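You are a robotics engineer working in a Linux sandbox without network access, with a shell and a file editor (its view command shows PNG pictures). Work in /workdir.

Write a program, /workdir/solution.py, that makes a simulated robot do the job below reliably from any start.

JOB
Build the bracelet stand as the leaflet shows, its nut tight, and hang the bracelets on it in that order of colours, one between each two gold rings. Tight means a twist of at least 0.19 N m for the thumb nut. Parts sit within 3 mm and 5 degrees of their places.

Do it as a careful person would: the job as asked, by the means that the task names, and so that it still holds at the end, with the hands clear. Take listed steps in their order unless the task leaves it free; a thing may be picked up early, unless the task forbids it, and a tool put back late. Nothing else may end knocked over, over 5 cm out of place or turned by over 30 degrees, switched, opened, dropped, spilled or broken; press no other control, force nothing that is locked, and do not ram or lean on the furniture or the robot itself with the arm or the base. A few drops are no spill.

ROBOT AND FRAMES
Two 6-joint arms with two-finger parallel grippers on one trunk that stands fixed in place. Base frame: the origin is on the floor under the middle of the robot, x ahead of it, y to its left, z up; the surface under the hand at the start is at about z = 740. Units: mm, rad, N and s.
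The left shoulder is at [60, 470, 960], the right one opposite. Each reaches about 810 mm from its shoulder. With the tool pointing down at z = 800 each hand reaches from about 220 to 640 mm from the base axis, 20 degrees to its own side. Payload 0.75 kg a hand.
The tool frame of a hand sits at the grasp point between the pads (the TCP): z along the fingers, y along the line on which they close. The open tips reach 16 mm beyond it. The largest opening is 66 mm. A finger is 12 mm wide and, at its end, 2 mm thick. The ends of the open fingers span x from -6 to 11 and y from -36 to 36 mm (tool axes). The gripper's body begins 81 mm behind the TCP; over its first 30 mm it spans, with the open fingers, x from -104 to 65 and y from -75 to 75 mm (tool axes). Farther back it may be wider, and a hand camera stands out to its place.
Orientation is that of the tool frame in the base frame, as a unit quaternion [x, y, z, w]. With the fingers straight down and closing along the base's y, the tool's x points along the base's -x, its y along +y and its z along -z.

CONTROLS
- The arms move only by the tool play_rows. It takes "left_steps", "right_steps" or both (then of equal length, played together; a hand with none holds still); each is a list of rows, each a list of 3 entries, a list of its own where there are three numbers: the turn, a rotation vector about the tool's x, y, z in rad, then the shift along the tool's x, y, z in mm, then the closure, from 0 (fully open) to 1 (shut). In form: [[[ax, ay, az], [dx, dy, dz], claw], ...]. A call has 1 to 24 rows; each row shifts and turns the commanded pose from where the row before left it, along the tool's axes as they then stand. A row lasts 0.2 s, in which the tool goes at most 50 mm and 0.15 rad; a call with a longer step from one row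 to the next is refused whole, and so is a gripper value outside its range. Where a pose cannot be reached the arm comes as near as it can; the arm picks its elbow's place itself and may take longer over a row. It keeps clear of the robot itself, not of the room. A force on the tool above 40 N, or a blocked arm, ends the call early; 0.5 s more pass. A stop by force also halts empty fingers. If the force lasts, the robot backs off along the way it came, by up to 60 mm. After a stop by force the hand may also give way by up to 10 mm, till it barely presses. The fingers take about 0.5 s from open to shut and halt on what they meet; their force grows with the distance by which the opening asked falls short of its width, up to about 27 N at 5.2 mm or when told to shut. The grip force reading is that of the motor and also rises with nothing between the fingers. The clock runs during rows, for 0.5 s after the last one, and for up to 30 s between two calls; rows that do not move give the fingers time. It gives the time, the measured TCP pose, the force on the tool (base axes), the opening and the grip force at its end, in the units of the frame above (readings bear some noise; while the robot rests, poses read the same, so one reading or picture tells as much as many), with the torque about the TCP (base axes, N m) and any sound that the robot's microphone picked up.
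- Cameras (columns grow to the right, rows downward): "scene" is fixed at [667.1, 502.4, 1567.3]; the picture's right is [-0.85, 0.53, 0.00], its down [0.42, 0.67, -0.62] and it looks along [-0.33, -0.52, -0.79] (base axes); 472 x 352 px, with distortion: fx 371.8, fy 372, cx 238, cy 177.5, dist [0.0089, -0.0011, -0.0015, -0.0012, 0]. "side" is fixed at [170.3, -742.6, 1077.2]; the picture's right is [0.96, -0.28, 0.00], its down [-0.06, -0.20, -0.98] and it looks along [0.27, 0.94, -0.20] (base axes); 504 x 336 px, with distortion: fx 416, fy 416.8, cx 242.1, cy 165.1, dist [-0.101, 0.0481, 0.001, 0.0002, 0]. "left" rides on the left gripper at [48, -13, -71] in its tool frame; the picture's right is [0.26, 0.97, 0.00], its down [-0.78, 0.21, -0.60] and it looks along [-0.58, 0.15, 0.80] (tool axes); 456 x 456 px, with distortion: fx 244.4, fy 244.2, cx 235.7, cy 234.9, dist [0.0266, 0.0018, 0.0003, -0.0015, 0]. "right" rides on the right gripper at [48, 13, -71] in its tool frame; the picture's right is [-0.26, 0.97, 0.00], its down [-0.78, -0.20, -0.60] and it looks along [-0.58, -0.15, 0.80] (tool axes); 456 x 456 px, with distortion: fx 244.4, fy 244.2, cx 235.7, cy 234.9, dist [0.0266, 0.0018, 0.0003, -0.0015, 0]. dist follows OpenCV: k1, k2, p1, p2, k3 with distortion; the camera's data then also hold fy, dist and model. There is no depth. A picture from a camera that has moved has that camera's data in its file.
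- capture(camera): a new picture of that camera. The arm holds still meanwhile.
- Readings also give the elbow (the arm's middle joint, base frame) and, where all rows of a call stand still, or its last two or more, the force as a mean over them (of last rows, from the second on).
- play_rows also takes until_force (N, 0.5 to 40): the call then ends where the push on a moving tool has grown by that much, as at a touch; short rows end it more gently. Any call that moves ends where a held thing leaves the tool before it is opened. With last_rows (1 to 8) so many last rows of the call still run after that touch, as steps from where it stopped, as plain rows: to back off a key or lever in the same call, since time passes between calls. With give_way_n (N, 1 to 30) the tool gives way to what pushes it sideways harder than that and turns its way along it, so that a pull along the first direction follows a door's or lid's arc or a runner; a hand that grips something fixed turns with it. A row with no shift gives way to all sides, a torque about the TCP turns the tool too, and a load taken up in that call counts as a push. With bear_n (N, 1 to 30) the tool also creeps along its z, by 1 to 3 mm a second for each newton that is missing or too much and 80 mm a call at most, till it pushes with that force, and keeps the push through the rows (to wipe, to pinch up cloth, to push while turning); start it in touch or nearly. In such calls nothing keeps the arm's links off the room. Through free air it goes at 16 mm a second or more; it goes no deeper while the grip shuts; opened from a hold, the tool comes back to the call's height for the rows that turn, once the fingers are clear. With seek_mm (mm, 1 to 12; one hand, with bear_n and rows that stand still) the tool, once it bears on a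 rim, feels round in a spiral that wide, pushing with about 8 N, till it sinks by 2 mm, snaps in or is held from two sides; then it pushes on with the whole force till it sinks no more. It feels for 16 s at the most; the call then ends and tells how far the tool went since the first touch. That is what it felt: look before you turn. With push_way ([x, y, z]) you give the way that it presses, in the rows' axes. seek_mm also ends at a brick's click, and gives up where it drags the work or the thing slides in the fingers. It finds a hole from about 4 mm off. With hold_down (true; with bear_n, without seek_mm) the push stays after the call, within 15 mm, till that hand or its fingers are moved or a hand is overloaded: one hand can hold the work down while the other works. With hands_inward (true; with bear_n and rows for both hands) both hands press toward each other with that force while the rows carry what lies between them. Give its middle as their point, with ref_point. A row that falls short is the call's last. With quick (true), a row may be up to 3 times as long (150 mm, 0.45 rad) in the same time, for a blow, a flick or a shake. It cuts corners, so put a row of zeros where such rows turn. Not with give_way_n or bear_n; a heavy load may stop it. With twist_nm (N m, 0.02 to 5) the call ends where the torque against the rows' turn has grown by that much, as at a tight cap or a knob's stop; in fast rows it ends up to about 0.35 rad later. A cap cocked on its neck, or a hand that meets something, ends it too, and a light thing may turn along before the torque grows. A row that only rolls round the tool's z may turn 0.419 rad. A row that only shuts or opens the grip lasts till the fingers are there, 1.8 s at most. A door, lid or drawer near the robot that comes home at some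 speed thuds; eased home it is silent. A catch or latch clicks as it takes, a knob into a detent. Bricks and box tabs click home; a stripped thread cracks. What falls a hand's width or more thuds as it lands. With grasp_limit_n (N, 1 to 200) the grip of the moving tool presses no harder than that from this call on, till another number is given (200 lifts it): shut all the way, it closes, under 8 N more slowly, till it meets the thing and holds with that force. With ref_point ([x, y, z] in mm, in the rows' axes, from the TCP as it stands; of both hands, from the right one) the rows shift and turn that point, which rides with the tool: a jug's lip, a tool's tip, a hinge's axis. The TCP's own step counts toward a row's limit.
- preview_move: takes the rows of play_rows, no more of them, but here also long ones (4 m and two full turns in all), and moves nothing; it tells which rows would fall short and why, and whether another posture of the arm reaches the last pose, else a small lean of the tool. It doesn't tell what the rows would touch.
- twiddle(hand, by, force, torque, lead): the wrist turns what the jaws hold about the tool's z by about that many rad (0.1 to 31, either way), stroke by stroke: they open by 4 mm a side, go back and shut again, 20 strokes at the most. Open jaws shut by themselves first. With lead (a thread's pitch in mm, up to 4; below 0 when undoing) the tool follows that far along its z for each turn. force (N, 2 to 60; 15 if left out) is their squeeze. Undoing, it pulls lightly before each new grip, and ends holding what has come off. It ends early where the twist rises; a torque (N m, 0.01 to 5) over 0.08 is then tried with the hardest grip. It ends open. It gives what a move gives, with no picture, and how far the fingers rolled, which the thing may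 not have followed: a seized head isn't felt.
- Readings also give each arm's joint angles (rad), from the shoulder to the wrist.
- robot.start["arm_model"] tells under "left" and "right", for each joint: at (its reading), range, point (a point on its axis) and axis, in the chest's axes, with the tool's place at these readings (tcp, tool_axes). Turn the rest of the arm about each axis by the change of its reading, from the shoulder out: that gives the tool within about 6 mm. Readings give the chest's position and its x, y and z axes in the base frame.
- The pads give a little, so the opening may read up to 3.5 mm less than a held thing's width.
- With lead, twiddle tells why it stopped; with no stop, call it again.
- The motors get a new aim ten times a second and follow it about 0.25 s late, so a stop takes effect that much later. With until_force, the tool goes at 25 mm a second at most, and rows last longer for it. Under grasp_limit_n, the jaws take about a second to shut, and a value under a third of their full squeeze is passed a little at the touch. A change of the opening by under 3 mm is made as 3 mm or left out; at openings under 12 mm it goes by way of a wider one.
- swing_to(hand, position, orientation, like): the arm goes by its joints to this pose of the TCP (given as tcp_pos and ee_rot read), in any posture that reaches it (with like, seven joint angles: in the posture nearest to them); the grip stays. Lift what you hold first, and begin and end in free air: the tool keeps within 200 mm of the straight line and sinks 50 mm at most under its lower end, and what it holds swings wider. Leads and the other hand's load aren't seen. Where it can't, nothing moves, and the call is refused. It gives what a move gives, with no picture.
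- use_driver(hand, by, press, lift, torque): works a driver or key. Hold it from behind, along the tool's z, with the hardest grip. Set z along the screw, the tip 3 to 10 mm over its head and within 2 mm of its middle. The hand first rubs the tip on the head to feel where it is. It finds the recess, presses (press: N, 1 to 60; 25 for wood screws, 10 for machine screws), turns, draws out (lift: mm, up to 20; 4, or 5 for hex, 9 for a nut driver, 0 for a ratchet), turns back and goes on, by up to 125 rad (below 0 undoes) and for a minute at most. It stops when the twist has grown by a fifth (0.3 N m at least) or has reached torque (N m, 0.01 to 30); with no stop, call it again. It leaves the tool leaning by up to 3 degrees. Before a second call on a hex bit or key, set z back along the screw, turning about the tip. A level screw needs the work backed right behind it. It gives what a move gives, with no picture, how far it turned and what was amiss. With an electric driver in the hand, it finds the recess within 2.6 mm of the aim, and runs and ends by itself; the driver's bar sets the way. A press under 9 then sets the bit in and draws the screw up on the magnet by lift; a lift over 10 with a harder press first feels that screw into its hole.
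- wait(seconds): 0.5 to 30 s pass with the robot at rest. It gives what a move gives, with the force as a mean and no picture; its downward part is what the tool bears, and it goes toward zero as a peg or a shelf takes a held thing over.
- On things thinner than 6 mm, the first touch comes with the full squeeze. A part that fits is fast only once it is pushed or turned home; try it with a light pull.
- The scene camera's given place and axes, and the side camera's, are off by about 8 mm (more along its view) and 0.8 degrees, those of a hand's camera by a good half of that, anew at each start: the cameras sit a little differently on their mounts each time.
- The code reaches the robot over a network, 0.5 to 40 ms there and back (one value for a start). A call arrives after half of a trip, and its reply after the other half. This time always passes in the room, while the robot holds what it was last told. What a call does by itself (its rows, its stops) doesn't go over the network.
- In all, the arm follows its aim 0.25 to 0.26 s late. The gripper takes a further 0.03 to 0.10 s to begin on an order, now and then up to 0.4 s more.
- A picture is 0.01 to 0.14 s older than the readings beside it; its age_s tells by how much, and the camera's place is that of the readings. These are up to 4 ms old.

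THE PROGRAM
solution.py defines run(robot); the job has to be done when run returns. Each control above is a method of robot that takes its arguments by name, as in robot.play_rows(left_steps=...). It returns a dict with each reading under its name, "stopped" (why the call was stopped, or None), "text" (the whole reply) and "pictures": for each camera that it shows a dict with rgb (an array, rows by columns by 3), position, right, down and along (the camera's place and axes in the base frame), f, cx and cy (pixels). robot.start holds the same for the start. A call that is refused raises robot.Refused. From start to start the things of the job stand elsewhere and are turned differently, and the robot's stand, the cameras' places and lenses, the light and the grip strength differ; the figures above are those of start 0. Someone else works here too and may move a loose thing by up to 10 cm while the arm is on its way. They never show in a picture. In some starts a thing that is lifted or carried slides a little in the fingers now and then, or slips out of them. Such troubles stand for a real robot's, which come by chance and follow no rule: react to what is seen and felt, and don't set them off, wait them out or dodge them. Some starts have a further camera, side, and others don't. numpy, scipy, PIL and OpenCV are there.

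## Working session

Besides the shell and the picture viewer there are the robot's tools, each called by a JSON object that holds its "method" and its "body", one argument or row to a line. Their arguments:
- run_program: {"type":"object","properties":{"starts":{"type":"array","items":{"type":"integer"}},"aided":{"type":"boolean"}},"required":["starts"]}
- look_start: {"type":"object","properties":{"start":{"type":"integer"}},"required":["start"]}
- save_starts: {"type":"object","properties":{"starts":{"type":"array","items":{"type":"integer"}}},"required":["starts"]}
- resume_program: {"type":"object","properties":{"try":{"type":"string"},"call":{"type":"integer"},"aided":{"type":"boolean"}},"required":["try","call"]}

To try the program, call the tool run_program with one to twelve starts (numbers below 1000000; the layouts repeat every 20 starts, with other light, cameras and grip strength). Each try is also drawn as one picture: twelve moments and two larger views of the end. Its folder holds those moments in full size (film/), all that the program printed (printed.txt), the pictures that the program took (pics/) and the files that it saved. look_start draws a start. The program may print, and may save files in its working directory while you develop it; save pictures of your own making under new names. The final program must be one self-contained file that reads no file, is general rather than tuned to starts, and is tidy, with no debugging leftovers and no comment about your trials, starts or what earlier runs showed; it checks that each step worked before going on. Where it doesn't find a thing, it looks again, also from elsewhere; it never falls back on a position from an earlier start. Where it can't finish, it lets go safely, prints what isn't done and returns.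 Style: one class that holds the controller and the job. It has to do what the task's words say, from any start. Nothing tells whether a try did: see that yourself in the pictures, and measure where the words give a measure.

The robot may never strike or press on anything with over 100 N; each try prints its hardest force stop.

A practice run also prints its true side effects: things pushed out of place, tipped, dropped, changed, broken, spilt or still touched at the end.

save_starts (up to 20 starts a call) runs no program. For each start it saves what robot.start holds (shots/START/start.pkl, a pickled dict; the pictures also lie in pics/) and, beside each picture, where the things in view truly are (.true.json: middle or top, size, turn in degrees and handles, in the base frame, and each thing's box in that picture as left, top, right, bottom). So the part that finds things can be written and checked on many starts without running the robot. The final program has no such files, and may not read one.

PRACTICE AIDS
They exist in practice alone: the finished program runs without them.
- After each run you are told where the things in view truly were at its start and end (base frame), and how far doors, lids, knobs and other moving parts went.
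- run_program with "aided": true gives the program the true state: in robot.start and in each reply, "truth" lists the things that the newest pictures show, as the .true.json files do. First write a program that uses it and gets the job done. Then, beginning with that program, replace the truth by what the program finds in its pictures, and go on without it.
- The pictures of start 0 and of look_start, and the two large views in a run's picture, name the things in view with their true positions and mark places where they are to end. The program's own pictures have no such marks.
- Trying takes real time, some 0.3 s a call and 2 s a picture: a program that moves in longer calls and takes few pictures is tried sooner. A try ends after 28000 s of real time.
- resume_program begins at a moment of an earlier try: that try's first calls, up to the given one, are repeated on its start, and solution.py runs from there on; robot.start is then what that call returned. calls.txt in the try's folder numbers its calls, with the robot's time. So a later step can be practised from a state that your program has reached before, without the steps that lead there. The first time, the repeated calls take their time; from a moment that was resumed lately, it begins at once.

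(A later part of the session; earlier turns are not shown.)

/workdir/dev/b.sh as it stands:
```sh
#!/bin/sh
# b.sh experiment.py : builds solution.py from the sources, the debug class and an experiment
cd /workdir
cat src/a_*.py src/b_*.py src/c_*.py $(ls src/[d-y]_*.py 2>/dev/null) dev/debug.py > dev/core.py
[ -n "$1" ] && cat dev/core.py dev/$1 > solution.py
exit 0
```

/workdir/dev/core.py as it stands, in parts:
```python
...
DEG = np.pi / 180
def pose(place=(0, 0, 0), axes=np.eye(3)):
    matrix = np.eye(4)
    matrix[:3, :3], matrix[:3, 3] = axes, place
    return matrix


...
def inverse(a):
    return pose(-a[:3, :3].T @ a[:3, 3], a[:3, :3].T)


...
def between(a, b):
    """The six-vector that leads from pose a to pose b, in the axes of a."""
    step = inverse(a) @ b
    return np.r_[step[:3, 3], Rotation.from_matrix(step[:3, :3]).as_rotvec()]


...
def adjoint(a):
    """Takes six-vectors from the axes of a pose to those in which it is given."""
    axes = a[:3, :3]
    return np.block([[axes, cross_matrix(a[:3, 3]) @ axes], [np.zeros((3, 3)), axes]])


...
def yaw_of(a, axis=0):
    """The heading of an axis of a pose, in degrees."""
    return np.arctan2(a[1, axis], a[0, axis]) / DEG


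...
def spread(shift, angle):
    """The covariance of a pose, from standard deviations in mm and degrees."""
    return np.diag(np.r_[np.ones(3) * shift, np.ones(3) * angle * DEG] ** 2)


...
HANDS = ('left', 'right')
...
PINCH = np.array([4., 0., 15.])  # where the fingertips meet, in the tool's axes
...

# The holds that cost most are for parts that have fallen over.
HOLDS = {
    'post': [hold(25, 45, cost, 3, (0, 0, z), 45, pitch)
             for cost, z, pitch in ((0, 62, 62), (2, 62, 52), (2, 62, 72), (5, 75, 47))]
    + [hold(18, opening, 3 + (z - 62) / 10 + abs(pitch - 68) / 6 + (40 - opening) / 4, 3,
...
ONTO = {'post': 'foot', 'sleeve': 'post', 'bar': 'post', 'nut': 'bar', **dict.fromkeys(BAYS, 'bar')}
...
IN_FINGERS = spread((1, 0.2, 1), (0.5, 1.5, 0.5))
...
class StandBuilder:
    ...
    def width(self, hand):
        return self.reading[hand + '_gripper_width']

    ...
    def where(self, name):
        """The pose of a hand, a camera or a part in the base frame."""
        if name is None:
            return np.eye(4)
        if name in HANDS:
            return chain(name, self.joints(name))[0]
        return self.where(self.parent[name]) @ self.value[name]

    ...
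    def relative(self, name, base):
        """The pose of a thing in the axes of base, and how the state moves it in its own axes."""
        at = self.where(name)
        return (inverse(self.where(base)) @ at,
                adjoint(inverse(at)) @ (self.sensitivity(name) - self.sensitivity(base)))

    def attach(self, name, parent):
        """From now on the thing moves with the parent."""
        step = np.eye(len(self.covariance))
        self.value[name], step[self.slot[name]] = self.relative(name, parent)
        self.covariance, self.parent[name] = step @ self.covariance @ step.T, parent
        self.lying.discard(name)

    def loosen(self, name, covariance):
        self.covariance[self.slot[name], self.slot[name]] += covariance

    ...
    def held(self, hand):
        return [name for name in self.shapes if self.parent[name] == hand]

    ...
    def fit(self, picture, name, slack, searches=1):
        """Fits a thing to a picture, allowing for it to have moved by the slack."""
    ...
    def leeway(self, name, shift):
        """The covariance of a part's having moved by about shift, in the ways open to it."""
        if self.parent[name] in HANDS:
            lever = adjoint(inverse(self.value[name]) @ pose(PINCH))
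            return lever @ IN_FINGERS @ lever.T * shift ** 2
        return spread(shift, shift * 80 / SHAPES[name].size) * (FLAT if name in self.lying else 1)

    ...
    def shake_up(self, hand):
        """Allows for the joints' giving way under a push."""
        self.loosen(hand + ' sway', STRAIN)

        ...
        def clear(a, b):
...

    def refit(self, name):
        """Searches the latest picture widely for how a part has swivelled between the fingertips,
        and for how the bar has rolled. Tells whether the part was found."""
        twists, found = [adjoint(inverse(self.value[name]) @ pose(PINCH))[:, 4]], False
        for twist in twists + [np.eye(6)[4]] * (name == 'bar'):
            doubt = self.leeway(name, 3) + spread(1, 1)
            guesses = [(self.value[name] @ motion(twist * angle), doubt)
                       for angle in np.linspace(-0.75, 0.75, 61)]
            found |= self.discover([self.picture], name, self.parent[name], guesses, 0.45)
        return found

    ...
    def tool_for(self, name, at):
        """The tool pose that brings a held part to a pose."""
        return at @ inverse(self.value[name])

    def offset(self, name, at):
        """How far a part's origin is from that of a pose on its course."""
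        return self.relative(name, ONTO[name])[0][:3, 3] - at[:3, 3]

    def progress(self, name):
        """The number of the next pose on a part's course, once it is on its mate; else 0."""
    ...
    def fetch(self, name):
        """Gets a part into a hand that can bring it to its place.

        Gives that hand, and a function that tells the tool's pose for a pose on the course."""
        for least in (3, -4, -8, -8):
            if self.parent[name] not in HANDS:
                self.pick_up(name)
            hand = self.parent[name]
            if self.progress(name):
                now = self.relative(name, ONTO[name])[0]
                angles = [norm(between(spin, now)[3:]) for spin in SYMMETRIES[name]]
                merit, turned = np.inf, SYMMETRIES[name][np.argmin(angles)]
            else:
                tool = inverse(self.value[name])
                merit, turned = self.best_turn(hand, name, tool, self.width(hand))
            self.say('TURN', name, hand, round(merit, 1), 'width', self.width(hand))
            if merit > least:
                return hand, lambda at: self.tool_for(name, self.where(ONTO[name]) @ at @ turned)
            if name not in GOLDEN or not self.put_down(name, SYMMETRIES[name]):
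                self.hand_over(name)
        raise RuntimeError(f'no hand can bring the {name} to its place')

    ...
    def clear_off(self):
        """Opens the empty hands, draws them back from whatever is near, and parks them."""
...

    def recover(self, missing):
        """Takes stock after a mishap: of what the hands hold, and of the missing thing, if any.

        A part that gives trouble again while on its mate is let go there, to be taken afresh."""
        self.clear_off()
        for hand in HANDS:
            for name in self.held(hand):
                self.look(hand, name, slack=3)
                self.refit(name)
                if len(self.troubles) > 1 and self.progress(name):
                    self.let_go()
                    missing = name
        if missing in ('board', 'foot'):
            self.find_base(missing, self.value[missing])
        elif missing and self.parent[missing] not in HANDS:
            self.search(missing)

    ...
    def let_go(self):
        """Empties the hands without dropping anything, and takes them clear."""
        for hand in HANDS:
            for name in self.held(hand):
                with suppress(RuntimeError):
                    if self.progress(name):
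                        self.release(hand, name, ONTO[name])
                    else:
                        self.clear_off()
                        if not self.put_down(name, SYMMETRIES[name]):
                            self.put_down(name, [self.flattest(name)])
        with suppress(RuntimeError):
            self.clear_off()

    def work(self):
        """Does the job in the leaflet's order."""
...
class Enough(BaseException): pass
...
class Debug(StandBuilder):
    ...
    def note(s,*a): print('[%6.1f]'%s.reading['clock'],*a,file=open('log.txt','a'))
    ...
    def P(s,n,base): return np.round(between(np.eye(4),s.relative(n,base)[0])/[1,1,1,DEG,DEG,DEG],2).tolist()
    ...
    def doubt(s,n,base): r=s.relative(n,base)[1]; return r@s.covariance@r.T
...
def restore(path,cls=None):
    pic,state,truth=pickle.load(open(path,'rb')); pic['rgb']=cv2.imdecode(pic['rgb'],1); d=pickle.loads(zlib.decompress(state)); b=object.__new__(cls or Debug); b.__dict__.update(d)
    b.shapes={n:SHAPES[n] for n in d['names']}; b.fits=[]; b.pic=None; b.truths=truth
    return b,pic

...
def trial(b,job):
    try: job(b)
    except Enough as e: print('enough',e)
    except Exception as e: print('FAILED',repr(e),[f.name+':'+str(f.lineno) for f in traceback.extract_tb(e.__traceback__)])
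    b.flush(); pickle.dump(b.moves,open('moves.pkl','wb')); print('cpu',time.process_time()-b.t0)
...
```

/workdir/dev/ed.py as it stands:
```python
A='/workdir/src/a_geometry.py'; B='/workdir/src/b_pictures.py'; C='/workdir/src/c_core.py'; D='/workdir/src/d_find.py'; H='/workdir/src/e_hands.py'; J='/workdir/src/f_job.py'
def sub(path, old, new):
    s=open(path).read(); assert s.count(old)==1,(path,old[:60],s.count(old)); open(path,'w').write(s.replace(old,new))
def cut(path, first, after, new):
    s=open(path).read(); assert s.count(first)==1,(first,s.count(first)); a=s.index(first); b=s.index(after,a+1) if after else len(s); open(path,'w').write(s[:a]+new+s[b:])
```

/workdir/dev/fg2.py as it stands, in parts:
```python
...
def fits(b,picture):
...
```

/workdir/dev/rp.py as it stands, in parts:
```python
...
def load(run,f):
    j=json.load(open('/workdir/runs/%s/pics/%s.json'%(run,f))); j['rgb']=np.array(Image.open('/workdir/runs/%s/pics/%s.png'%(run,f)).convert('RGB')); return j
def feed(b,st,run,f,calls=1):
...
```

```bash
cd /workdir && for f in runs/05[4-9]*/log.txt runs/06*/log.txt runs/070*/log.txt; do n=$(grep -c 'PECK post' $f); [ $n -gt 1 ] && echo "$f $n $(grep -m1 'TURN post' $f | awk '{print $NF}') $(ls $(dirname $f) | grep -c '^p[0-9]')"; done; sed -n '/PICK post/,/MARK post/p' runs/070_start241/log.txt | grep -v "  move\|  pic" | cut -c1-110 | head -70
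```

```text
runs/057_start84/log.txt 3 17.3 0
runs/057_start87/log.txt 5 24.2 0
runs/059_start101/log.txt 2 24.3 0
runs/064_start101/log.txt 16 24.3 0
runs/064_start17/log.txt 4 17.3 0
runs/064_start41/log.txt 3 24.4 0
runs/064_start96/log.txt 6 24.4 0
runs/065_start201/log.txt 2 23.9 0
runs/065_start206/log.txt 4 16.8 0
runs/065_start216/log.txt 3 24.3 0
runs/067_start41/log.txt 2 23.9 0
runs/069_start241/log.txt 2 24.1 95
runs/070_start241/log.txt 7 24.1 0
[  42.2] PICK post right 9.9 [ 5.1  5.2 -6.8] [103.0, -210.0, 2.0, 0.0, 0.0, 0.0]
[  66.0] TURN post right 12.9 width 24.1
[  79.1] OBSERVER [558.  127.1 901.5] [ 7.6 -2.8 -5.8]
[  83.9] ASIDE post [0.83, 2.31, 5.48, 0.12, -0.28, 0.36]
[  87.3] ASIDE post [0.74, 1.09, 5.44, 0.01, -0.13, 0.09]
[  91.1] HOVER post [-1.04, 0.04, 1.53, -0.09, 0.37, -0.03] [-0.3 -0.3]
[  96.0] PECK post [1.16, -0.1, -1.18, -0.08, -0.16, 0.01]
[  96.0] NOT IN post [1.16, -0.1, -1.18, -0.08, -0.16, 0.01]
[ 100.2] ASIDE post [1.63, 0.72, 6.3, 0.14, -0.37, -0.11]
[ 103.8] ASIDE post [1.23, 1.06, 7.11, 0.19, -0.32, -0.11]
[ 107.2] ASIDE post [1.68, 1.21, 7.76, 0.32, -0.31, 0.11]
[ 110.7] HOVER post [0.92, -0.61, 6.79, -0.14, -0.19, -0.03] [-0.5  0.2]
[ 115.5] PECK post [1.01, 1.97, 0.43, 0.21, -0.53, -0.08]
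[ 115.5] NOT IN post [1.01, 1.97, 0.43, 0.21, -0.53, -0.08]
[ 120.1] ASIDE post [1.23, 0.82, 4.63, 0.21, -0.18, -0.01]
[ 123.8] ASIDE post [1.63, -0.15, 6.48, -0.07, -0.34, 0.02]
[ 127.0] HOVER post [0.64, -0.2, 7.52, -0.11, -0.13, -0.01] [-0.8 -0.9]
[ 131.8] PECK post [0.37, -0.43, -1.87, 0.15, -0.12, -0.06]
[ 131.8] NOT IN post [0.37, -0.43, -1.87, 0.15, -0.12, -0.06]
[ 136.2] ASIDE post [0.7, 1.31, 7.63, 0.2, -0.24, 0.1]
[ 139.6] HOVER post [0.78, 0.81, 4.47, 0.14, -0.2, -0.01] [-0.6 -0.1]
[ 144.4] PECK post [0.55, 0.53, -2.56, 0.07, -0.11, -0.15]
[ 146.4] NOT IN post [0.55, 0.76, -2.62, -0.31, 0.43, -0.25]
[ 151.0] HOVER post [0.93, 0.6, 7.13, 0.06, -0.26, -0.15] [-0.2  0.4]
[ 155.8] PECK post [2.06, 0.38, -1.13, -0.07, -0.1, -0.31]
[ 155.8] NOT IN post [2.06, 0.38, -1.13, -0.07, -0.1, -0.31]
[ 160.4] HOVER post [0.67, 0.91, 5.55, 0.14, -0.26, 0.01] [-0.7  0.3]
[ 165.2] PECK post [0.91, 2.67, 0.3, 0.28, -0.51, -0.18]
[ 165.2] NOT IN post [0.91, 2.67, 0.3, 0.28, -0.51, -0.18]
[ 170.1] ASIDE post [1.67, -0.43, 5.32, -0.08, -0.2, -0.3]
[ 173.7] ASIDE post [-1.22, -1.86, 0.18, -0.3, 0.45, -0.36]
[ 178.1] ASIDE post [-0.6, -1.22, 1.11, -0.5, 0.11, 0.17]
[ 182.1] HOVER post [-0.37, -0.76, 3.67, -0.14, 0.07, -0.11] [-0.7 -0.8]
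[ 186.9] PECK post [0.09, 0.74, -3.1, 0.18, -0.18, 0.22]
[ 191.3] SEAT post [-0.15, 0.18, -20.12, -0.1, -0.1, 0.25]
[ 196.7] LEFT post [-0.17, 0.08, -20.75, 0.03, 0.09, 0.14]
[ 196.7] MARK post call 183
```

```bash
cd /workdir && cat > dev/x_pt.py <<'E'
class Short(Debug):
    def mount(s,name):
        if name!='post': raise Enough('post done')
        super().mount(name)
    def look(s,hand,*a,**k):
        r=super().look(hand,*a,**k)
        if 'post' in a:
            t=[o for o in s.truths if o['name']=='square post']
            w=lambda x:round(float((x+45)%90-45),1)
            s.note('YAW',hand[0],'true',t and w(t[0]['yaw']),'est',w(yaw_of(s.relative('post','foot')[0])),'sd',round(np.sqrt(s.doubt('post','foot')[5,5])/DEG,2),'w',s.width('right'),'z',s.P('post','foot')[2])
        return r
def run(robot): trial(Short(robot),lambda b:b.work())
E
sh dev/b.sh x_pt.py
```

```text
(no output)
```

{"method": "run_program", "body": {
  "starts": [318,101,87,96],
  "aided": true
}}

```text
start 318: the program ran to its end; ended at 96 s after 60 calls; force stops 0; side effects: none; picture: runs/075_start318/film.png
truly, at the start (base frame, mm): square post middle [538.0, -125.0, 846.0], turned -90.0 degrees; square sleeve middle [533.0, 256.0, 760.0], turned -105.0 degrees; velvet bar middle [330.0, 85.0, 780.0], turned -90.0 degrees; bead bracelet middle [427.0, 280.0, 792.0], turned -174.0 degrees; bead bracelet middle [427.0, -160.0, 792.0], turned -174.0 degrees; bead bracelet middle [427.0, -60.0, 792.0], turned -174.0 degrees; bead bracelet middle [427.0, 330.0, 792.0], turned -174.0 degrees; bead bracelet middle [427.0, 230.0, 792.0], turned -174.0 degrees; bead bracelet middle [427.0, -110.0, 792.0], turned -174.0 degrees; thumb nut middle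 [535.0, 310.0, 760.0], turned 90.0 degrees; bracelet board middle [435.0, 85.0, 761.0], turned -90.0 degrees; marble foot middle [495.0, 85.0, 765.0], turned -90.0 degrees; bracelet stand leaflet middle [723.0, 103.0, 873.0], turned -98.0 degrees
truly, at the end (base frame, mm): square post middle [495.0, 85.0, 850.0], turned -90.0 degrees; square sleeve middle [533.0, 256.0, 760.0], turned -105.0 degrees; velvet bar middle [330.0, 85.0, 780.0], turned -90.0 degrees; bead bracelet middle [427.0, 280.0, 792.0], turned -120.0 degrees; bead bracelet middle [427.0, -160.0, 792.0], turned -120.0 degrees; bead bracelet middle [427.0, -60.0, 792.0], turned -120.0 degrees; bead bracelet middle [427.0, 330.0, 792.0], turned -120.0 degrees; bead bracelet middle [427.0, 230.0, 792.0], turned -120.0 degrees; bead bracelet middle [427.0, -110.0, 792.0], turned -120.0 degrees; thumb nut middle [535.0, 310.0, 760.0], turned 90.0 degrees; marble foot middle [495.0, 85.0, 765.0], turned -90.0 degrees; bracelet board middle [435.0, 85.0, 761.0], turned -90.0 degrees; bracelet stand leaflet middle [723.0, 103.0, 873.0], turned -98.0 degrees
enough post done
cpu 12.307295713

start 101: the program ran to its end; ended at 96 s after 59 calls; force stops 0; side effects: none; picture: runs/075_start101/film.png
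truly, at the start (base frame, mm): square post middle [638.0, -175.0, 846.0], turned -90.0 degrees; square sleeve middle [370.0, 42.0, 748.0], turned 132.0 degrees; velvet bar middle [430.0, 35.0, 780.0], turned -90.0 degrees; bead bracelet middle [527.0, 230.0, 792.0], turned -178.0 degrees; bead bracelet middle [527.0, -210.0, 792.0], turned -178.0 degrees; bead bracelet middle [527.0, -110.0, 792.0], turned -178.0 degrees; bead bracelet middle [527.0, 280.0, 792.0], turned -178.0 degrees; bead bracelet middle [527.0, 180.0, 792.0], turned -178.0 degrees; bead bracelet middle [527.0, -160.0, 792.0], turned -178.0 degrees; thumb nut middle [631.0, 245.0, 760.0], turned -30.0 degrees; bracelet board middle [535.0, 35.0, 761.0], turned -90.0 degrees; marble foot middle [595.0, 35.0, 765.0], turned -90.0 degrees
truly, at the end (base frame, mm): square post middle [595.0, 35.0, 850.0], turned -90.0 degrees; square sleeve middle [370.0, 42.0, 748.0], turned 132.0 degrees; velvet bar middle [430.0, 35.0, 780.0], turned -90.0 degrees; bead bracelet middle [527.0, 230.0, 792.0], turned -147.0 degrees; bead bracelet middle [527.0, -210.0, 792.0], turned -147.0 degrees; bead bracelet middle [527.0, -110.0, 792.0], turned -147.0 degrees; bead bracelet middle [527.0, 280.0, 792.0], turned -147.0 degrees; bead bracelet middle [527.0, 180.0, 792.0], turned -147.0 degrees; bead bracelet middle [527.0, -160.0, 792.0], turned -147.0 degrees; thumb nut middle [631.0, 245.0, 760.0], turned -30.0 degrees; marble foot middle [595.0, 35.0, 765.0], turned -90.0 degrees; bracelet board middle [535.0, 35.0, 761.0], turned -90.0 degrees; bracelet stand leaflet middle [825.0, -4.0, 873.0], turned -84.0 degrees
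enough post done
cpu 11.891767501

start 87: the program ran to its end; ended at 95 s after 55 calls; force stops 0; side effects: none; picture: runs/075_start87/film.png
truly, at the start (base frame, mm): square post middle [588.0, -125.0, 846.0], turned -90.0 degrees; square sleeve middle [634.0, 311.0, 756.0], turned -90.0 degrees; velvet bar middle [380.0, 85.0, 780.0], turned -90.0 degrees; bead bracelet middle [477.0, 280.0, 792.0], turned -173.0 degrees; bead bracelet middle [477.0, -160.0, 792.0], turned -173.0 degrees; bead bracelet middle [477.0, -60.0, 792.0], turned -173.0 degrees; bead bracelet middle [477.0, 330.0, 792.0], turned -173.0 degrees; bead bracelet middle [477.0, 230.0, 792.0], turned -173.0 degrees; bead bracelet middle [477.0, -110.0, 792.0], turned -173.0 degrees; thumb nut middle [578.0, 330.0, 760.0], turned 36.0 degrees; bracelet board middle [485.0, 85.0, 761.0], turned -90.0 degrees; marble foot middle [545.0, 85.0, 765.0], turned -90.0 degrees
truly, at the end (base frame, mm): square post middle [545.0, 85.0, 850.0], turned -90.0 degrees; square sleeve middle [634.0, 311.0, 756.0], turned -90.0 degrees; velvet bar middle [380.0, 85.0, 780.0], turned -90.0 degrees; bead bracelet middle [477.0, 280.0, 792.0], turned -137.0 degrees; bead bracelet middle [477.0, -160.0, 792.0], turned -137.0 degrees; bead bracelet middle [477.0, -60.0, 792.0], turned -137.0 degrees; bead bracelet middle [477.0, 330.0, 792.0], turned -137.0 degrees; bead bracelet middle [477.0, 230.0, 792.0], turned -137.0 degrees; bead bracelet middle [477.0, -110.0, 792.0], turned -137.0 degrees; thumb nut middle [578.0, 330.0, 760.0], turned 36.0 degrees; marble foot middle [545.0, 85.0, 765.0], turned -90.0 degrees; bracelet board middle [485.0, 85.0, 761.0], turned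 -90.0 degrees; bracelet stand leaflet middle [774.0, 140.0, 873.0], turned -91.0 degrees
enough post done
cpu 12.327976216

start 96: the program ran to its end; ended at 104 s after 68 calls; force stops 0; side effects: none; picture: runs/075_start96/film.png
truly, at the start (base frame, mm): square post middle [638.0, -175.0, 846.0], turned -90.0 degrees; square sleeve middle [371.0, 32.0, 748.0], turned 61.0 degrees; velvet bar middle [430.0, 35.0, 780.0], turned -90.0 degrees; bead bracelet middle [527.0, 230.0, 792.0], turned -178.0 degrees; bead bracelet middle [527.0, -210.0, 792.0], turned -178.0 degrees; bead bracelet middle [527.0, -110.0, 792.0], turned -178.0 degrees; bead bracelet middle [527.0, 280.0, 792.0], turned -178.0 degrees; bead bracelet middle [527.0, 180.0, 792.0], turned -178.0 degrees; bead bracelet middle [527.0, -160.0, 792.0], turned -178.0 degrees; thumb nut middle [635.0, 260.0, 760.0], turned 90.0 degrees; bracelet board middle [535.0, 35.0, 761.0], turned -90.0 degrees; marble foot middle [595.0, 35.0, 765.0], turned -90.0 degrees
truly, at the end (base frame, mm): square post middle [595.0, 35.0, 850.0], turned -90.0 degrees; square sleeve middle [371.0, 32.0, 748.0], turned 61.0 degrees; velvet bar middle [430.0, 35.0, 780.0], turned -90.0 degrees; bead bracelet middle [527.0, 230.0, 792.0], turned -144.0 degrees; bead bracelet middle [527.0, -210.0, 792.0], turned -144.0 degrees; bead bracelet middle [527.0, -110.0, 792.0], turned -144.0 degrees; bead bracelet middle [527.0, 280.0, 792.0], turned -144.0 degrees; bead bracelet middle [527.0, 180.0, 792.0], turned -144.0 degrees; bead bracelet middle [527.0, -160.0, 792.0], turned -144.0 degrees; thumb nut middle [635.0, 260.0, 760.0], turned 90.0 degrees; marble foot middle [595.0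, 35.0, 765.0], turned -90.0 degrees; bracelet board middle [535.0, 35.0, 761.0], turned -90.0 degrees; bracelet stand leaflet middle [818.0, 26.0, 873.0], turned -94.0 degrees
enough post done
cpu 14.881547746
```

```bash
cd /workdir && for d in runs/075_*; do echo == $d; grep "YAW\|PECK\|PICK\|TROUBLE" $d/log.txt | tr -d '[]' | awk '{if($2=="YAW") printf "%d%s %s/%s w%s | ",$1,$3,$5,$7,$11; else printf "\n%s ",$2}' | cut -c1-700 | head -12; echo; done
```

```text
== runs/075_start101

PICK 52r 0.0/-0.0 w45.1 | 54r 0.0/-0.0 w45.1 | 57r 0.0/-0.0 w45.1 | 59r 0.0/0.0 w24.0 | 63r 0.0/0.4 w24.0 | 67r 0.0/0.6 w24.0 | 76l 0.0/0.5 w24.0 | 76r 0.0/0.5 w24.0 | 79l 0.0/-0.3 w24.0 | 79r 0.0/-0.2 w24.0 | 81l 0.0/-0.1 w24.0 | 81r 0.0/-0.1 w24.0 | 86l 0.0/-0.4 w24.0 | 86r 0.0/-0.1 w24.0 | 
PECK 88l 0.0/0.0 w24.0 | 88r 0.0/-0.0 w24.0 | 90l 0.0/-0.2 w24.0 | 90r 0.0/-0.1 w24.0 | 92l 0.0/-0.1 w44.0 | 92r 0.0/0.1 w44.0 | 95l 0.0/0.0 w44.0 | 95r 0.0/0.1 w44.0 | 

== runs/075_start318

PICK 52r 0.0/-0.3 w40.1 | 54r 0.0/-0.5 w40.1 | 57r 0.0/-0.3 w40.1 | 59r 0.0/-0.2 w40.1 | 61r 0.0/-0.2 w16.8 | 64r 0.0/-0.5 w16.8 | 68r 0.0/-0.2 w16.8 | 75l 0.0/-0.0 w16.8 | 75r 0.0/-0.1 w16.8 | 78l 0.0/0.2 w16.8 | 78r 0.0/0.2 w16.8 | 81l 0.0/-0.1 w16.8 | 81r 0.0/-0.1 w16.8 | 86l 0.0/0.2 w16.8 | 86r 0.0/0.2 w16.8 | 
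PECK 88l 0.0/-0.2 w16.8 | 88r 0.0/-0.1 w16.8 | 90l 0.0/0.1 w16.8 | 90r 0.0/0.0 w16.8 | 92l 0.0/-0.1 w37.0 | 92r 0.0/-0.2 w37.0 | 95l 0.0/-0.2 w37.0 | 95r 0.0/-0.2 w37.0 | 

== runs/075_start87

PICK 53r 0.0/-0.2 w45.1 | 56r 0.0/-0.3 w45.1 | 59r 0.0/-0.2 w45.1 | 60r 0.0/-0.3 w24.2 | 64r 0.0/0.1 w24.2 | 69r 0.0/-0.1 w24.2 | 76l 0.0/-0.2 w24.2 | 76r 0.0/-0.2 w24.2 | 79l 0.0/0.1 w24.2 | 79r 0.0/0.2 w24.2 | 81l 0.0/0.3 w24.2 | 81r 0.0/0.3 w24.2 | 86l 0.0/-0.2 w24.2 | 86r 0.0/0.0 w24.2 | 
PECK 89l 0.0/-0.1 w24.2 | 89r 0.0/-0.0 w24.2 | 91l 0.0/-0.1 w44.2 | 91r 0.0/-0.0 w44.2 | 94l 0.0/-0.1 w44.2 | 94r 0.0/-0.1 w44.2 | 

== runs/075_start96

PICK 54r 0.0/-0.2 w45.1 | 57r 0.0/-0.2 w45.1 | 60r 0.0/-0.2 w45.1 | 62r 0.0/-0.2 w24.1 | 65r 1.0/0.6 w24.1 | 70r 0.0/0.0 w24.1 | 79l 0.0/-0.3 w24.1 | 79r 0.0/-0.3 w24.1 | 82l 0.0/-0.2 w24.1 | 82r 0.0/-0.2 w24.1 | 84l 0.0/-0.2 w24.1 | 84r 0.0/-0.1 w24.1 | 86l 0.0/0.1 w24.1 | 86r 0.0/0.1 w24.1 | 88l 0.0/-0.2 w24.1 | 88r 0.0/-0.2 w24.1 | 90l 1.0/0.1 w24.1 | 90r 0.0/0.1 w24.1 | 92l 0.0/0.0 w24.1 | 92r 0.0/0.1 w24.1 | 97l 0.0/0.3 w24.1 | 97r 0.0/0.4 w24.1 | 
PECK 99l 0.0/-0.2 w24.1 | 99r 0.0/-0.0 w24.1 | 101l 0.0/-0.1 w44.0 | 101r 0.0/0.0 w44.0 | 104l 0.0/0.0 w44.0 | 104r 0.0/-0.0 w44.0 | 
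```

```bash
cd /workdir/dev && grep -A3 "PICK post" ../runs/075_start318/log.txt | cut -c1-120; cat > rp7.py <<'E'
from rp import *
import glob,re
st=pickle.load(open('/workdir/runs/075_start318/start.pkl','rb'))
n0=int(re.findall(r'pic (\d+)',open('/workdir/runs/075_start318/log.txt').read().split('PICK post')[1])[0])
FS=[f.split('/')[-1][:-4] for f in sorted(glob.glob('/workdir/runs/074_start318/pics/*.png'))]
def twist(v): a=v[1,:3]; return round(float(np.arctan2(a[1],a[0])/DEG%90),1)
def go(upto,loud=True,wide=True,seed=1):
    b,pic=restore('/workdir/runs/075_start318/p%03d.pkl'%n0); b.flush=lambda:0; b.note=lambda *a:0; b.robot=SimpleNamespace(start=st); b.reading['right_gripper_width']=45; b.random=np.random.default_rng(seed)
    for f in FS:
        k=int(f[:3])
        if not 29<=k<=upto: continue
        h=feed(b,st,'074_start318',f,1 if k<46 or 'right' in f else 0)
        if 'left' in f:
            feed(b,st,'074_start318','%03d_right'%(k+1),1); feed(b,st,'074_start318',f,k==46)
        if k==36: b.reading['right_gripper_width']=24.1; b.shake_up(h); b.attach('post',h); b.loosen('post',spread(1,160/186))
        if k in (56,67,77,87,97,107,111): b.shake_up('right')
        if k==111: b.reading['right_gripper_width']=17
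        r=b.look(h,'post',slack=3 if k in(29,39,42,46,47) else 1 if k<40 else .5); fits=dict(b.fits); w=''
        if wide and k>=36:
            f2=b.fit(b.picture,'post',spread(1,(1,1,6)),3); w=twist(inverse(b.relative('right',b.picture['camera'])[0])@f2.pose),round(f2.share,2)
        if loud: print(f[:5],r['post'],b.P('post','foot'),'tw',twist(b.value['post']),'sd',round(np.sqrt(b.doubt('post','foot')[5,5])/DEG,2),'wide',*w,' '.join('%s:%.2f/%d/%.0f'%(n[:3],f.share,f.count,getattr(f,'surprise',0)) for n,f in fits.items() if f and n!='board'))
    return b
if __name__=='__main__': go(112)
E
python rp7.py
```

```text
[  34.9] PICK post right 6.5 [ 0.   8.8 -4.7] [103.0, -210.0, 2.0, 0.0, 0.0, 0.0]
[  43.4]   move l 25 [ 300.  340. 1059.] e [ 3. -1.  5. -1. -5.  3.] [ 0.1  0.6 -1.2] F [3.8, -1.4, 2.4]
[  52.2]   move r 28 [ 542. -182.  875.] e [ 4.  2.  0.  6.  3. -5.] [-1.4  2.3 -0.2] F [-6.8, -1.6, 1.6]
[  52.2]   pic 10 right board:0.81/116/6,6 foot:0.90/72/4,4 post:0.76/86/2,2
029_r True [42.84, -210.06, -24.59, 0.32, 0.16, -0.02] tw 0.0 sd 0.54 wide pos:0.83/134/4
031_r True [42.84, -210.05, -24.59, 0.36, 0.2, 0.09] tw 89.9 sd 0.41 wide pos:0.83/158/1
034_r True [42.73, -209.96, -24.59, 0.37, 0.19, 0.12] tw 89.9 sd 0.35 wide pos:0.83/151/3
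036_r True [42.23, -210.15, -24.64, 0.46, -0.19, 0.18] tw 45.1 sd 0.51 wide 45.1 0.85 pos:0.86/142/1
039_r True [42.84, -211.88, 20.48, -0.03, -0.42, -0.29] tw 45.1 sd 0.39 wide 45.1 0.72 pos:0.73/146/5
042_r True [2.1, -3.05, 23.56, -0.67, 0.74, 89.86] tw 44.9 sd 0.36 wide 35.7 0.71 foo:0.94/87/1 pos:0.45/91/21
046_l True [1.4, -3.65, 23.81, -0.73, 0.84, 89.99] tw 44.9 sd 0.36 wide 36.0 0.62 foo:0.70/77/1 pos:0.52/77/11
047_r True [1.43, -3.66, 23.95, -0.78, 0.91, 90.29] tw 44.6 sd 0.34 wide 35.8 0.7 foo:0.95/87/2 pos:0.47/95/18
049_l True [0.76, -1.76, 8.1, -0.0, 0.33, 90.01] tw 44.5 sd 0.35 wide 35.7 0.63 foo:0.69/73/1 pos:0.50/77/4
050_r True [0.87, -1.83, 8.16, -0.04, 0.34, 90.11] tw 44.4 sd 0.33 wide 35.8 0.69 foo:0.87/48/3 pos:0.44/88/5
053_l True [-0.01, -1.22, 4.03, -0.04, 0.37, 90.19] tw 44.3 sd 0.33 wide 35.6 0.66 foo:0.69/71/2 pos:0.53/83/3
054_r True [-0.12, -1.03, 4.16, -0.05, 0.36, 90.3] tw 44.2 sd 0.32 wide 35.7 0.7 foo:0.88/53/2 pos:0.45/90/5
056_l True [0.6, -1.08, 0.17, -0.88, 1.17, 90.16] tw 44.2 sd 0.48 wide 34.4 0.72 foo:0.74/72/2 pos:0.52/82/77
057_r True [0.1, 0.47, 1.19, -0.67, 1.01, 90.24] tw 44.1 sd 0.4 wide 34.0 0.83 foo:0.90/54/2 pos:0.51/103/7
060_l True [-2.23, -0.31, 4.44, -0.06, 0.66, 90.15] tw 44.0 sd 0.4 wide 34.4 0.61 foo:0.72/74/2 pos:0.49/77/8
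061_r True [-1.92, 0.11, 5.39, -0.03, 0.55, 90.31] tw 43.9 sd 0.39 wide 34.1 0.69 foo:0.91/53/1 pos:0.49/98/3
063_l True [-0.73, -1.29, 2.66, 0.07, 0.15, 89.61] tw 43.8 sd 0.39 wide 34.2 0.67 foo:0.71/73/2 pos:0.54/85/4
064_r True [-0.41, -0.89, 3.47, 0.09, 0.05, 89.73] tw 43.7 sd 0.38 wide 34.0 0.67 foo:0.91/52/1 pos:0.52/105/4
067_l True [-1.57, -1.5, 1.11, 0.19, 1.19, 89.6] tw 43.7 sd 0.51 wide 32.9 0.65 foo:0.73/73/3 pos:0.50/78/42
068_r True [-1.38, -0.75, 1.88, 0.17, 1.02, 89.73] tw 43.6 sd 0.44 wide 32.6 0.69 foo:0.95/90/0 pos:0.50/100/4
070_l True [-2.11, -0.72, 5.89, 0.08, 0.67, 90.0] tw 43.5 sd 0.43 wide 33.0 0.63 foo:0.71/75/1 pos:0.43/68/9
071_r True [-1.79, -0.08, 7.05, -0.03, 0.51, 90.22] tw 43.4 sd 0.42 wide 32.5 0.72 foo:0.92/48/1 pos:0.50/101/6
073_l True [-1.15, -0.76, 1.49, 0.03, 0.47, 89.89] tw 43.3 sd 0.41 wide 32.8 0.67 foo:0.73/73/2 pos:0.46/73/5
074_r True [-0.89, -0.03, 2.72, 0.06, 0.31, 90.03] tw 43.3 sd 0.4 wide 32.4 0.66 foo:0.90/52/1 pos:0.52/104/5
077_l True [1.64, -1.95, 0.6, -0.77, 0.27, 89.67] tw 43.2 sd 0.45 wide 31.6 0.62 foo:0.71/72/2 pos:0.51/79/7
078_r True [0.58, 1.05, 1.9, -0.27, -0.15, 90.01] tw 43.1 sd 0.39 wide 30.9 0.69 foo:0.91/50/1 pos:0.49/98/9
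080_l True [-1.11, -0.62, 7.37, -0.87, 0.58, 100.64] tw 32.7 sd 0.78 wide 31.5 0.65 foo:0.74/77/1 pos:0.61/96/90
081_r True [-1.0, -0.76, 7.34, -0.33, 0.37, 101.49] tw 31.2 sd 0.43 wide 30.8 0.72 foo:0.90/90/1 pos:0.70/143/6
083_l True [-2.87, -3.03, -0.17, -0.39, 0.95, 101.59] tw 31.1 sd 0.36 wide 30.4 0.73 foo:0.75/74/1 pos:0.70/105/3
084_r True [-2.94, -2.72, 0.1, -0.28, 0.88, 101.83] tw 30.8 sd 0.3 wide 30.3 0.86 foo:0.96/93/1 pos:0.81/168/6
087_l True [-2.11, -1.21, 6.07, -0.16, 0.7, 101.72] tw 30.8 sd 0.33 wide 30.7 0.65 foo:0.70/73/1 pos:0.64/100/1
088_r True [-1.64, -1.86, 5.75, -0.37, 0.75, 101.9] tw 30.7 sd 0.25 wide 30.1 0.73 foo:0.94/47/1 pos:0.71/147/2
090_l True [-0.08, -1.13, 2.81, -0.2, 0.27, 101.37] tw 30.7 sd 0.24 wide 30.6 0.66 foo:0.73/74/1 pos:0.63/99/2
091_r True [-0.25, -0.88, 2.84, -0.15, 0.23, 101.45] tw 30.7 sd 0.22 wide 30.0 0.73 foo:0.94/48/1 pos:0.68/142/2
094_l True [-0.57, -0.49, -0.3, -0.15, -0.22, 101.4] tw 30.6 sd 0.22 wide 28.2 0.75 foo:0.76/73/1 pos:0.61/91/16
095_r True [-0.63, -0.16, 0.07, -0.12, -0.28, 101.51] tw 30.5 sd 0.21 wide 27.7 0.88 foo:0.93/95/1 pos:0.57/113/6
097_l True [-0.57, -3.09, 4.86, -0.88, -0.69, 101.54] tw 30.4 sd 0.3 wide 28.2 0.65 foo:0.73/76/1 pos:0.60/93/6
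098_r True [-1.66, -1.71, 5.13, -0.19, -0.85, 101.44] tw 30.3 sd 0.21 wide 27.4 0.76 foo:0.90/90/2 pos:0.56/118/7
100_l True [-0.09, -1.34, -0.06, -0.03, 0.29, 100.32] tw 30.2 sd 0.21 wide 27.7 0.74 foo:0.75/74/1 pos:0.61/90/6
101_r True [0.14, -1.31, 0.35, 0.02, 0.23, 100.37] tw 30.2 sd 0.2 wide 27.4 0.85 foo:0.89/47/1 pos:0.57/120/4
104_l True [-0.3, 1.15, 6.44, -0.19, -0.09, 99.93] tw 30.1 sd 0.2 wide 27.6 0.69 foo:0.73/76/1 pos:0.61/94/5
105_r True [-0.4, 1.09, 6.2, -0.21, -0.06, 100.0] tw 30.0 sd 0.19 wide 27.5 0.73 foo:0.92/46/1 pos:0.57/120/4
107_l True [-1.82, -1.55, -0.58, -0.6, 0.72, 99.07] tw 30.0 sd 0.29 wide 28.0 0.75 foo:0.76/75/1 pos:0.65/95/5
108_r True [-1.94, -1.13, -0.11, -0.23, 0.61, 98.97] tw 29.9 sd 0.19 wide 27.1 0.88 foo:0.93/89/1 pos:0.55/110/6
111_l False [-0.7, 0.85, -0.43, -0.29, -0.53, 98.66] tw 29.9 sd 0.45 wide 9.5 0.51 foo:0.81/76/1 pos:0.41/66/0
112_r False [-0.68, 1.0, -0.21, -0.32, -0.56, 98.72] tw 29.9 sd 0.21 wide 14.9 0.49 foo:0.89/51/1 pos:0.29/49/0
```

```bash
cd /workdir && cat > /tmp/e4.py <<'E'
exec(open('/workdir/dev/ed.py').read())
sub(A,'''# The holds that cost most are for parts that have fallen over.
''','''# How a part can roll between the fingers, where they hold it by its corners or its round side.
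ROLLS = {'post': np.eye(6)[5], 'sleeve': np.eye(6)[5], 'bar': np.eye(6)[4]}

# The holds that cost most are for parts that have fallen over.
''')
sub(A,"((0, 62, 62), (2, 62, 52), (2, 62, 72), (5, 75, 47))]","((3, 62, 62), (5, 62, 52), (5, 62, 72), (8, 75, 47))]")
sub(C,'''            return lever @ IN_FINGERS @ lever.T * shift ** 2
''','''            roll = ROLLS.get(name, np.zeros(6)) * 2.5 * DEG
            return (lever @ IN_FINGERS @ lever.T + np.diag(roll ** 2)) * shift ** 2
''')
cut(D,'    def refit(self, name):','            doubt = self.leeway(name, 3)','''    def refit(self, name):
        """Searches the latest picture widely for how a part has swivelled between the fingertips,
        then for how it has rolled. Tells whether it was found."""
        twists, found = [adjoint(inverse(self.value[name]) @ pose(PINCH))[:, 4]], False
        if name in ROLLS:
            twists.append(ROLLS[name])
        for twist in twists:
''')
sub(H,'''    def offset(self, name, at):''','''    def course_tool(self, name, turned, planned, at):
        """The tool pose for a pose on a part's course, as long as it is held about as planned."""
        if norm(between(planned, self.value[name])[3:]) > 22 * DEG:
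            raise RuntimeError(f'the {name} has turned in the fingers')
        return self.tool_for(name, self.where(ONTO[name]) @ at @ turned)

    def offset(self, name, at):''')
sub(H,"return hand, lambda at: self.tool_for(name, self.where(ONTO[name]) @ at @ turned)","return hand, partial(self.course_tool, name, turned, self.value[name])")
cut(J,'    def recover(self, missing):',"        if missing in ('board', 'foot'):",'''    def recover(self, missing):
        """Takes stock after a mishap: of what the hands hold, and of the missing thing, if any.

        A part is let go, to be taken afresh, if it gives trouble again while on its mate, or the
        same trouble three times in a row."""
        repeats = [str(trouble) for trouble in self.troubles[-3:]].count(str(self.troubles[-1]))
        self.clear_off()
        for hand in HANDS:
            for name in self.held(hand):
                self.look(hand, name, slack=3)
                self.refit(name)
                if repeats == 3 or len(self.troubles) > 1 and self.progress(name):
                    self.let_go()
                    missing = name
''')
sub(J,'''and takes them clear."""
        for hand in HANDS:
''','''and takes them clear."""
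        for _, hand in product(range(3), HANDS):
''')
E
python /tmp/e4.py && sh dev/b.sh && cd dev && python -c "
from rp7 import *
b=go(112,wide=False)" | awk '{print $1,$2,$8,$9,$10,$11,$12,$NF}' | paste - - | column -t; cd ..; awk '{print $2}' runs/074_start325/calls.txt | awk 'NR>1 && $1-p>9 {printf "%d:%s ",NR,$1} {p=$1}'
```

```text
144:273.0 bash: column: command not found
```

View /workdir/runs/074_start325/film.png

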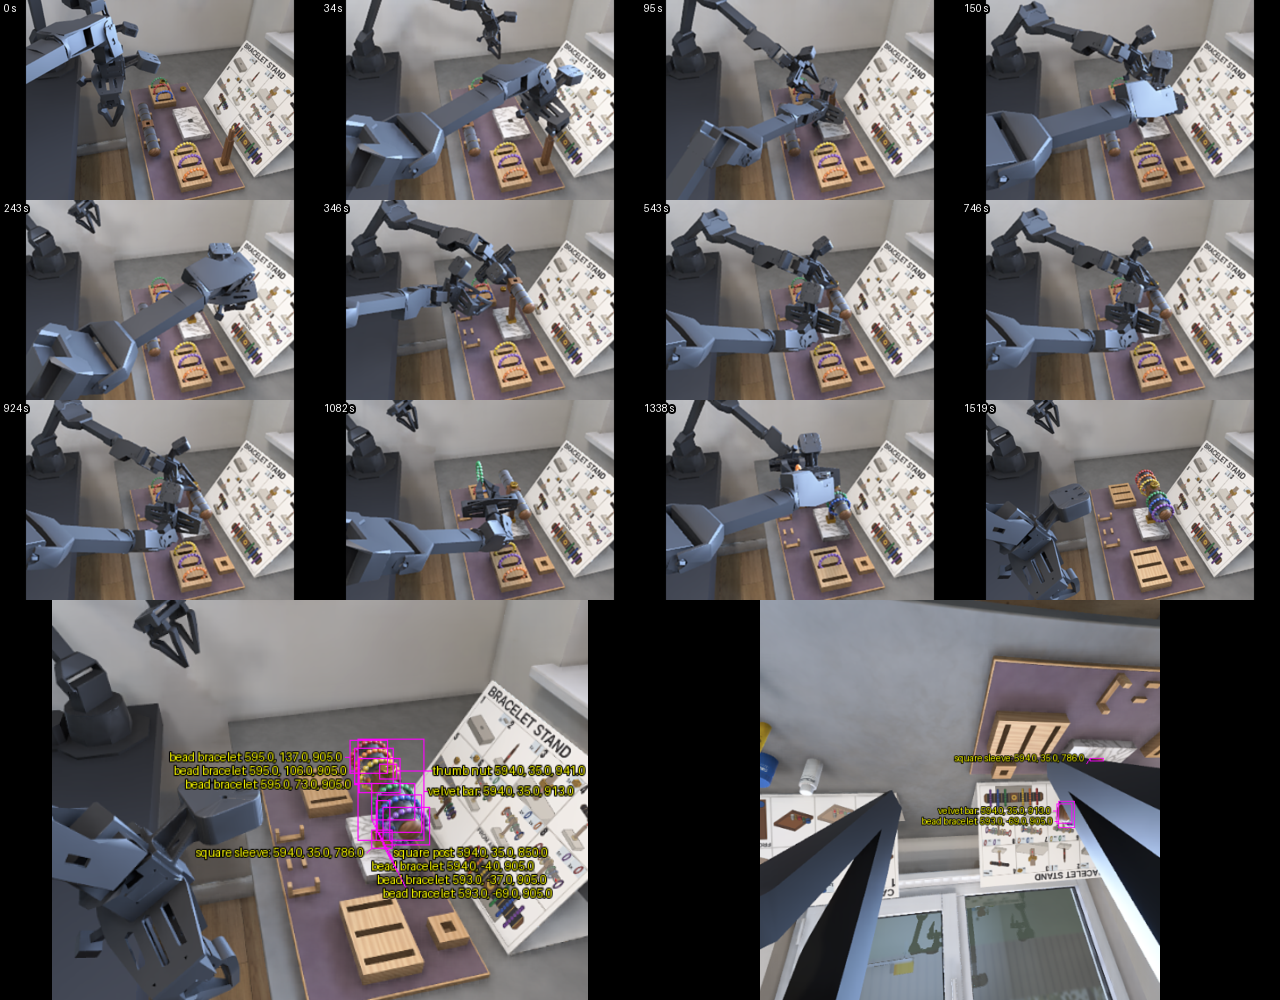

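```bash
cd /workdir/dev && python -c "
from rp7 import *
b=go(112,wide=False)" | awk '{print $1,$2,$8,$9,$10,$11,$12,$NF}' | paste - - ; for s in 2 3 4; do python -c "
from rp7 import *
b=go(50,wide=False,seed=$s)" | awk '{printf "%s %s | ",$1,$10}'; echo; done; rm -rf ../runs/074_start325/pics ../runs/073_start301/pics
```

```text
029_r True -0.02] tw 0.0 sd 0.54 pos:0.83/134/4	031_r True 0.09] tw 89.9 sd 0.41 pos:0.83/158/1
034_r True 0.12] tw 89.9 sd 0.35 pos:0.83/151/3	036_r True 0.17] tw 45.1 sd 0.51 pos:0.85/142/1
039_r True -0.29] tw 45.1 sd 0.39 pos:0.72/145/5	042_r True 99.09] tw 35.7 sd 0.51 pos:0.73/147/273
046_l True 99.13] tw 35.7 sd 0.42 pos:0.64/94/6	047_r True 99.13] tw 35.7 sd 0.33 pos:0.74/150/4
049_l True 98.81] tw 35.7 sd 0.31 pos:0.62/94/2	050_r True 98.81] tw 35.7 sd 0.27 pos:0.72/145/3
053_l True 98.83] tw 35.6 sd 0.25 pos:0.62/95/2	054_r True 98.87] tw 35.6 sd 0.23 pos:0.73/147/3
056_l True 99.89] tw 34.3 sd 0.61 pos:0.75/112/88	057_r True 100.23] tw 34.0 sd 0.4 pos:0.87/169/3
060_l True 99.95] tw 34.2 sd 0.35 pos:0.60/95/6	061_r True 100.03] tw 34.1 sd 0.29 pos:0.79/164/1
063_l True 99.28] tw 34.0 sd 0.28 pos:0.65/101/1	064_r True 99.36] tw 34.0 sd 0.24 pos:0.82/169/2
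067_l True 100.23] tw 33.1 sd 0.61 pos:0.69/104/66	068_r True 100.66] tw 32.6 sd 0.4 pos:0.86/171/1
070_l True 100.78] tw 32.7 sd 0.35 pos:0.63/99/4	071_r True 100.92] tw 32.6 sd 0.29 pos:0.71/148/3
073_l True 100.59] tw 32.5 sd 0.27 pos:0.75/111/1	074_r True 100.68] tw 32.5 sd 0.24 pos:0.86/171/2
077_l True 100.49] tw 32.3 sd 0.3 pos:0.74/111/14	078_r True 100.9] tw 32.1 sd 0.22 pos:0.86/171/13
080_l True 100.71] tw 32.0 sd 0.22 pos:0.67/106/3	081_r True 100.87] tw 31.8 sd 0.2 pos:0.74/153/8
083_l True 100.92] tw 31.7 sd 0.2 pos:0.74/111/6	084_r True 101.06] tw 31.5 sd 0.18 pos:0.87/174/8
087_l True 101.08] tw 31.5 sd 0.27 pos:0.64/99/2	088_r True 101.18] tw 31.4 sd 0.18 pos:0.73/151/10
090_l True 100.74] tw 31.3 sd 0.18 pos:0.64/99/3	091_r True 100.85] tw 31.2 sd 0.16 pos:0.84/175/10
094_l True 103.15] tw 28.8 sd 0.58 pos:0.72/105/29	095_r True 103.83] tw 28.1 sd 0.38 pos:0.89/178/3
097_l True 103.83] tw 28.1 sd 0.37 pos:0.65/100/3	098_r True 103.79] tw 27.9 sd 0.28 pos:0.81/167/4
100_l True 102.66] tw 27.8 sd 0.27 pos:0.74/109/1	101_r True 102.74] tw 27.7 sd 0.24 pos:0.87/176/2
104_l True 102.28] tw 27.7 sd 0.23 pos:0.67/105/4	105_r True 102.32] tw 27.7 sd 0.21 pos:0.78/162/3
107_l True 101.22] tw 27.7 sd 0.29 pos:0.76/112/0	108_r True 101.25] tw 27.6 sd 0.2 pos:0.88/178/2
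111_l True 119.15] tw 9.4 sd 0.82 pos:0.47/68/534	112_r True 119.42] tw 9.2 sd 0.79 pos:0.60/84/6
029_r 0.0 | 031_r 89.9 | 034_r 89.9 | 036_r 45.1 | 039_r 45.1 | 042_r 35.7 | 046_l 35.7 | 047_r 35.7 | 049_l 35.7 | 050_r 35.7 | 
029_r 0.0 | 031_r 89.9 | 034_r 89.8 | 036_r 45.1 | 039_r 45.1 | 042_r 35.7 | 046_l 35.9 | 047_r 35.8 | 049_l 35.8 | 050_r 35.7 | 
029_r 0.0 | 031_r 89.9 | 034_r 89.9 | 036_r 45.1 | 039_r 45.1 | 042_r 35.7 | 046_l 35.7 | 047_r 35.7 | 049_l 35.7 | 050_r 35.7 | 
```

```bash
cd /workdir && cat dev/x_full.py && sh dev/b.sh x_full.py; rm -rf runs/075_*/pics
```

```text
def run(robot): trial(Debug(robot),lambda b:b.work())
```

{"method": "run_program", "body": {
  "starts": [318,325],
  "aided": true
}}

```text
start 318: the program ran to its end; ended at 1288 s after 719 calls; force stops 0; side effects: none; picture: runs/076_start318/film.png
truly, at the start (base frame, mm): square post middle [538.0, -125.0, 846.0], turned -90.0 degrees; square sleeve middle [533.0, 256.0, 760.0], turned -105.0 degrees; velvet bar middle [330.0, 85.0, 780.0], turned -90.0 degrees; bead bracelet middle [427.0, 280.0, 792.0], turned -174.0 degrees; bead bracelet middle [427.0, -160.0, 792.0], turned -174.0 degrees; bead bracelet middle [427.0, -60.0, 792.0], turned -174.0 degrees; bead bracelet middle [427.0, 330.0, 792.0], turned -174.0 degrees; bead bracelet middle [427.0, 230.0, 792.0], turned -174.0 degrees; bead bracelet middle [427.0, -110.0, 792.0], turned -174.0 degrees; thumb nut middle [535.0, 310.0, 760.0], turned 90.0 degrees; bracelet board middle [435.0, 85.0, 761.0], turned -90.0 degrees; marble foot middle [495.0, 85.0, 765.0], turned -90.0 degrees; bracelet stand leaflet middle [723.0, 103.0, 873.0], turned -98.0 degrees
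truly, at the end (base frame, mm): square post middle [495.0, 85.0, 850.0], turned -1.0 degrees; square sleeve middle [495.0, 85.0, 786.0], turned -1.0 degrees; velvet bar middle [495.0, 86.0, 913.0], turned -91.0 degrees; bead bracelet middle [497.0, 188.0, 905.0], turned -1.0 degrees; bead bracelet middle [496.0, 156.0, 905.0], turned 180.0 degrees; bead bracelet middle [496.0, 125.0, 905.0], turned -2.0 degrees; bead bracelet middle [495.0, 47.0, 905.0], turned 0.0 degrees; bead bracelet middle [494.0, 15.0, 905.0], turned 1.0 degrees; bead bracelet middle [494.0, -17.0, 905.0], turned 0.0 degrees; thumb nut middle [495.0, 85.0, 941.0], turned 128.0 degrees; oil vial middle [445.0, -595.0, 774.0], turned -90.0 degrees; bracelet board middle [435.0, 85.0, 761.0], turned -90.0 degrees; marble foot middle [495.0, 85.0, 765.0], turned -90.0 degrees; polish bottle middle [545.0, -560.0, 781.0], turned -90.0 degrees
cpu 111.951571779

start 325: the program ran to its end; ended at 1440 s after 808 calls; force stops 0; side effects: none; picture: runs/076_start325/film.png
truly, at the start (base frame, mm): square post middle [638.0, -175.0, 846.0], turned -90.0 degrees; square sleeve middle [564.0, 356.0, 748.0], turned 64.0 degrees; velvet bar middle [430.0, 35.0, 780.0], turned -90.0 degrees; bead bracelet middle [527.0, 230.0, 792.0], turned -178.0 degrees; bead bracelet middle [527.0, -210.0, 792.0], turned -178.0 degrees; bead bracelet middle [527.0, -110.0, 792.0], turned -178.0 degrees; bead bracelet middle [527.0, 280.0, 792.0], turned -178.0 degrees; bead bracelet middle [527.0, 180.0, 792.0], turned -178.0 degrees; bead bracelet middle [527.0, -160.0, 792.0], turned -178.0 degrees; thumb nut middle [635.0, 260.0, 760.0], turned 90.0 degrees; bracelet board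 middle [535.0, 35.0, 761.0], turned -90.0 degrees; marble foot middle [595.0, 35.0, 765.0], turned -90.0 degrees
truly, at the end (base frame, mm): square post middle [595.0, 35.0, 850.0], turned -90.0 degrees; square sleeve middle [594.0, 35.0, 786.0], turned 88.0 degrees; velvet bar middle [595.0, 35.0, 913.0], turned -91.0 degrees; bead bracelet middle [596.0, 139.0, 905.0], turned 2.0 degrees; bead bracelet middle [595.0, 109.0, 905.0], turned -179.0 degrees; bead bracelet middle [595.0, 74.0, 905.0], turned 180.0 degrees; bead bracelet middle [594.0, -3.0, 905.0], turned 179.0 degrees; bead bracelet middle [594.0, -36.0, 905.0], turned 178.0 degrees; bead bracelet middle [594.0, -68.0, 905.0], turned -2.0 degrees; thumb nut middle [595.0, 35.0, 941.0], turned 126.0 degrees
cpu 99.57611321099999
```

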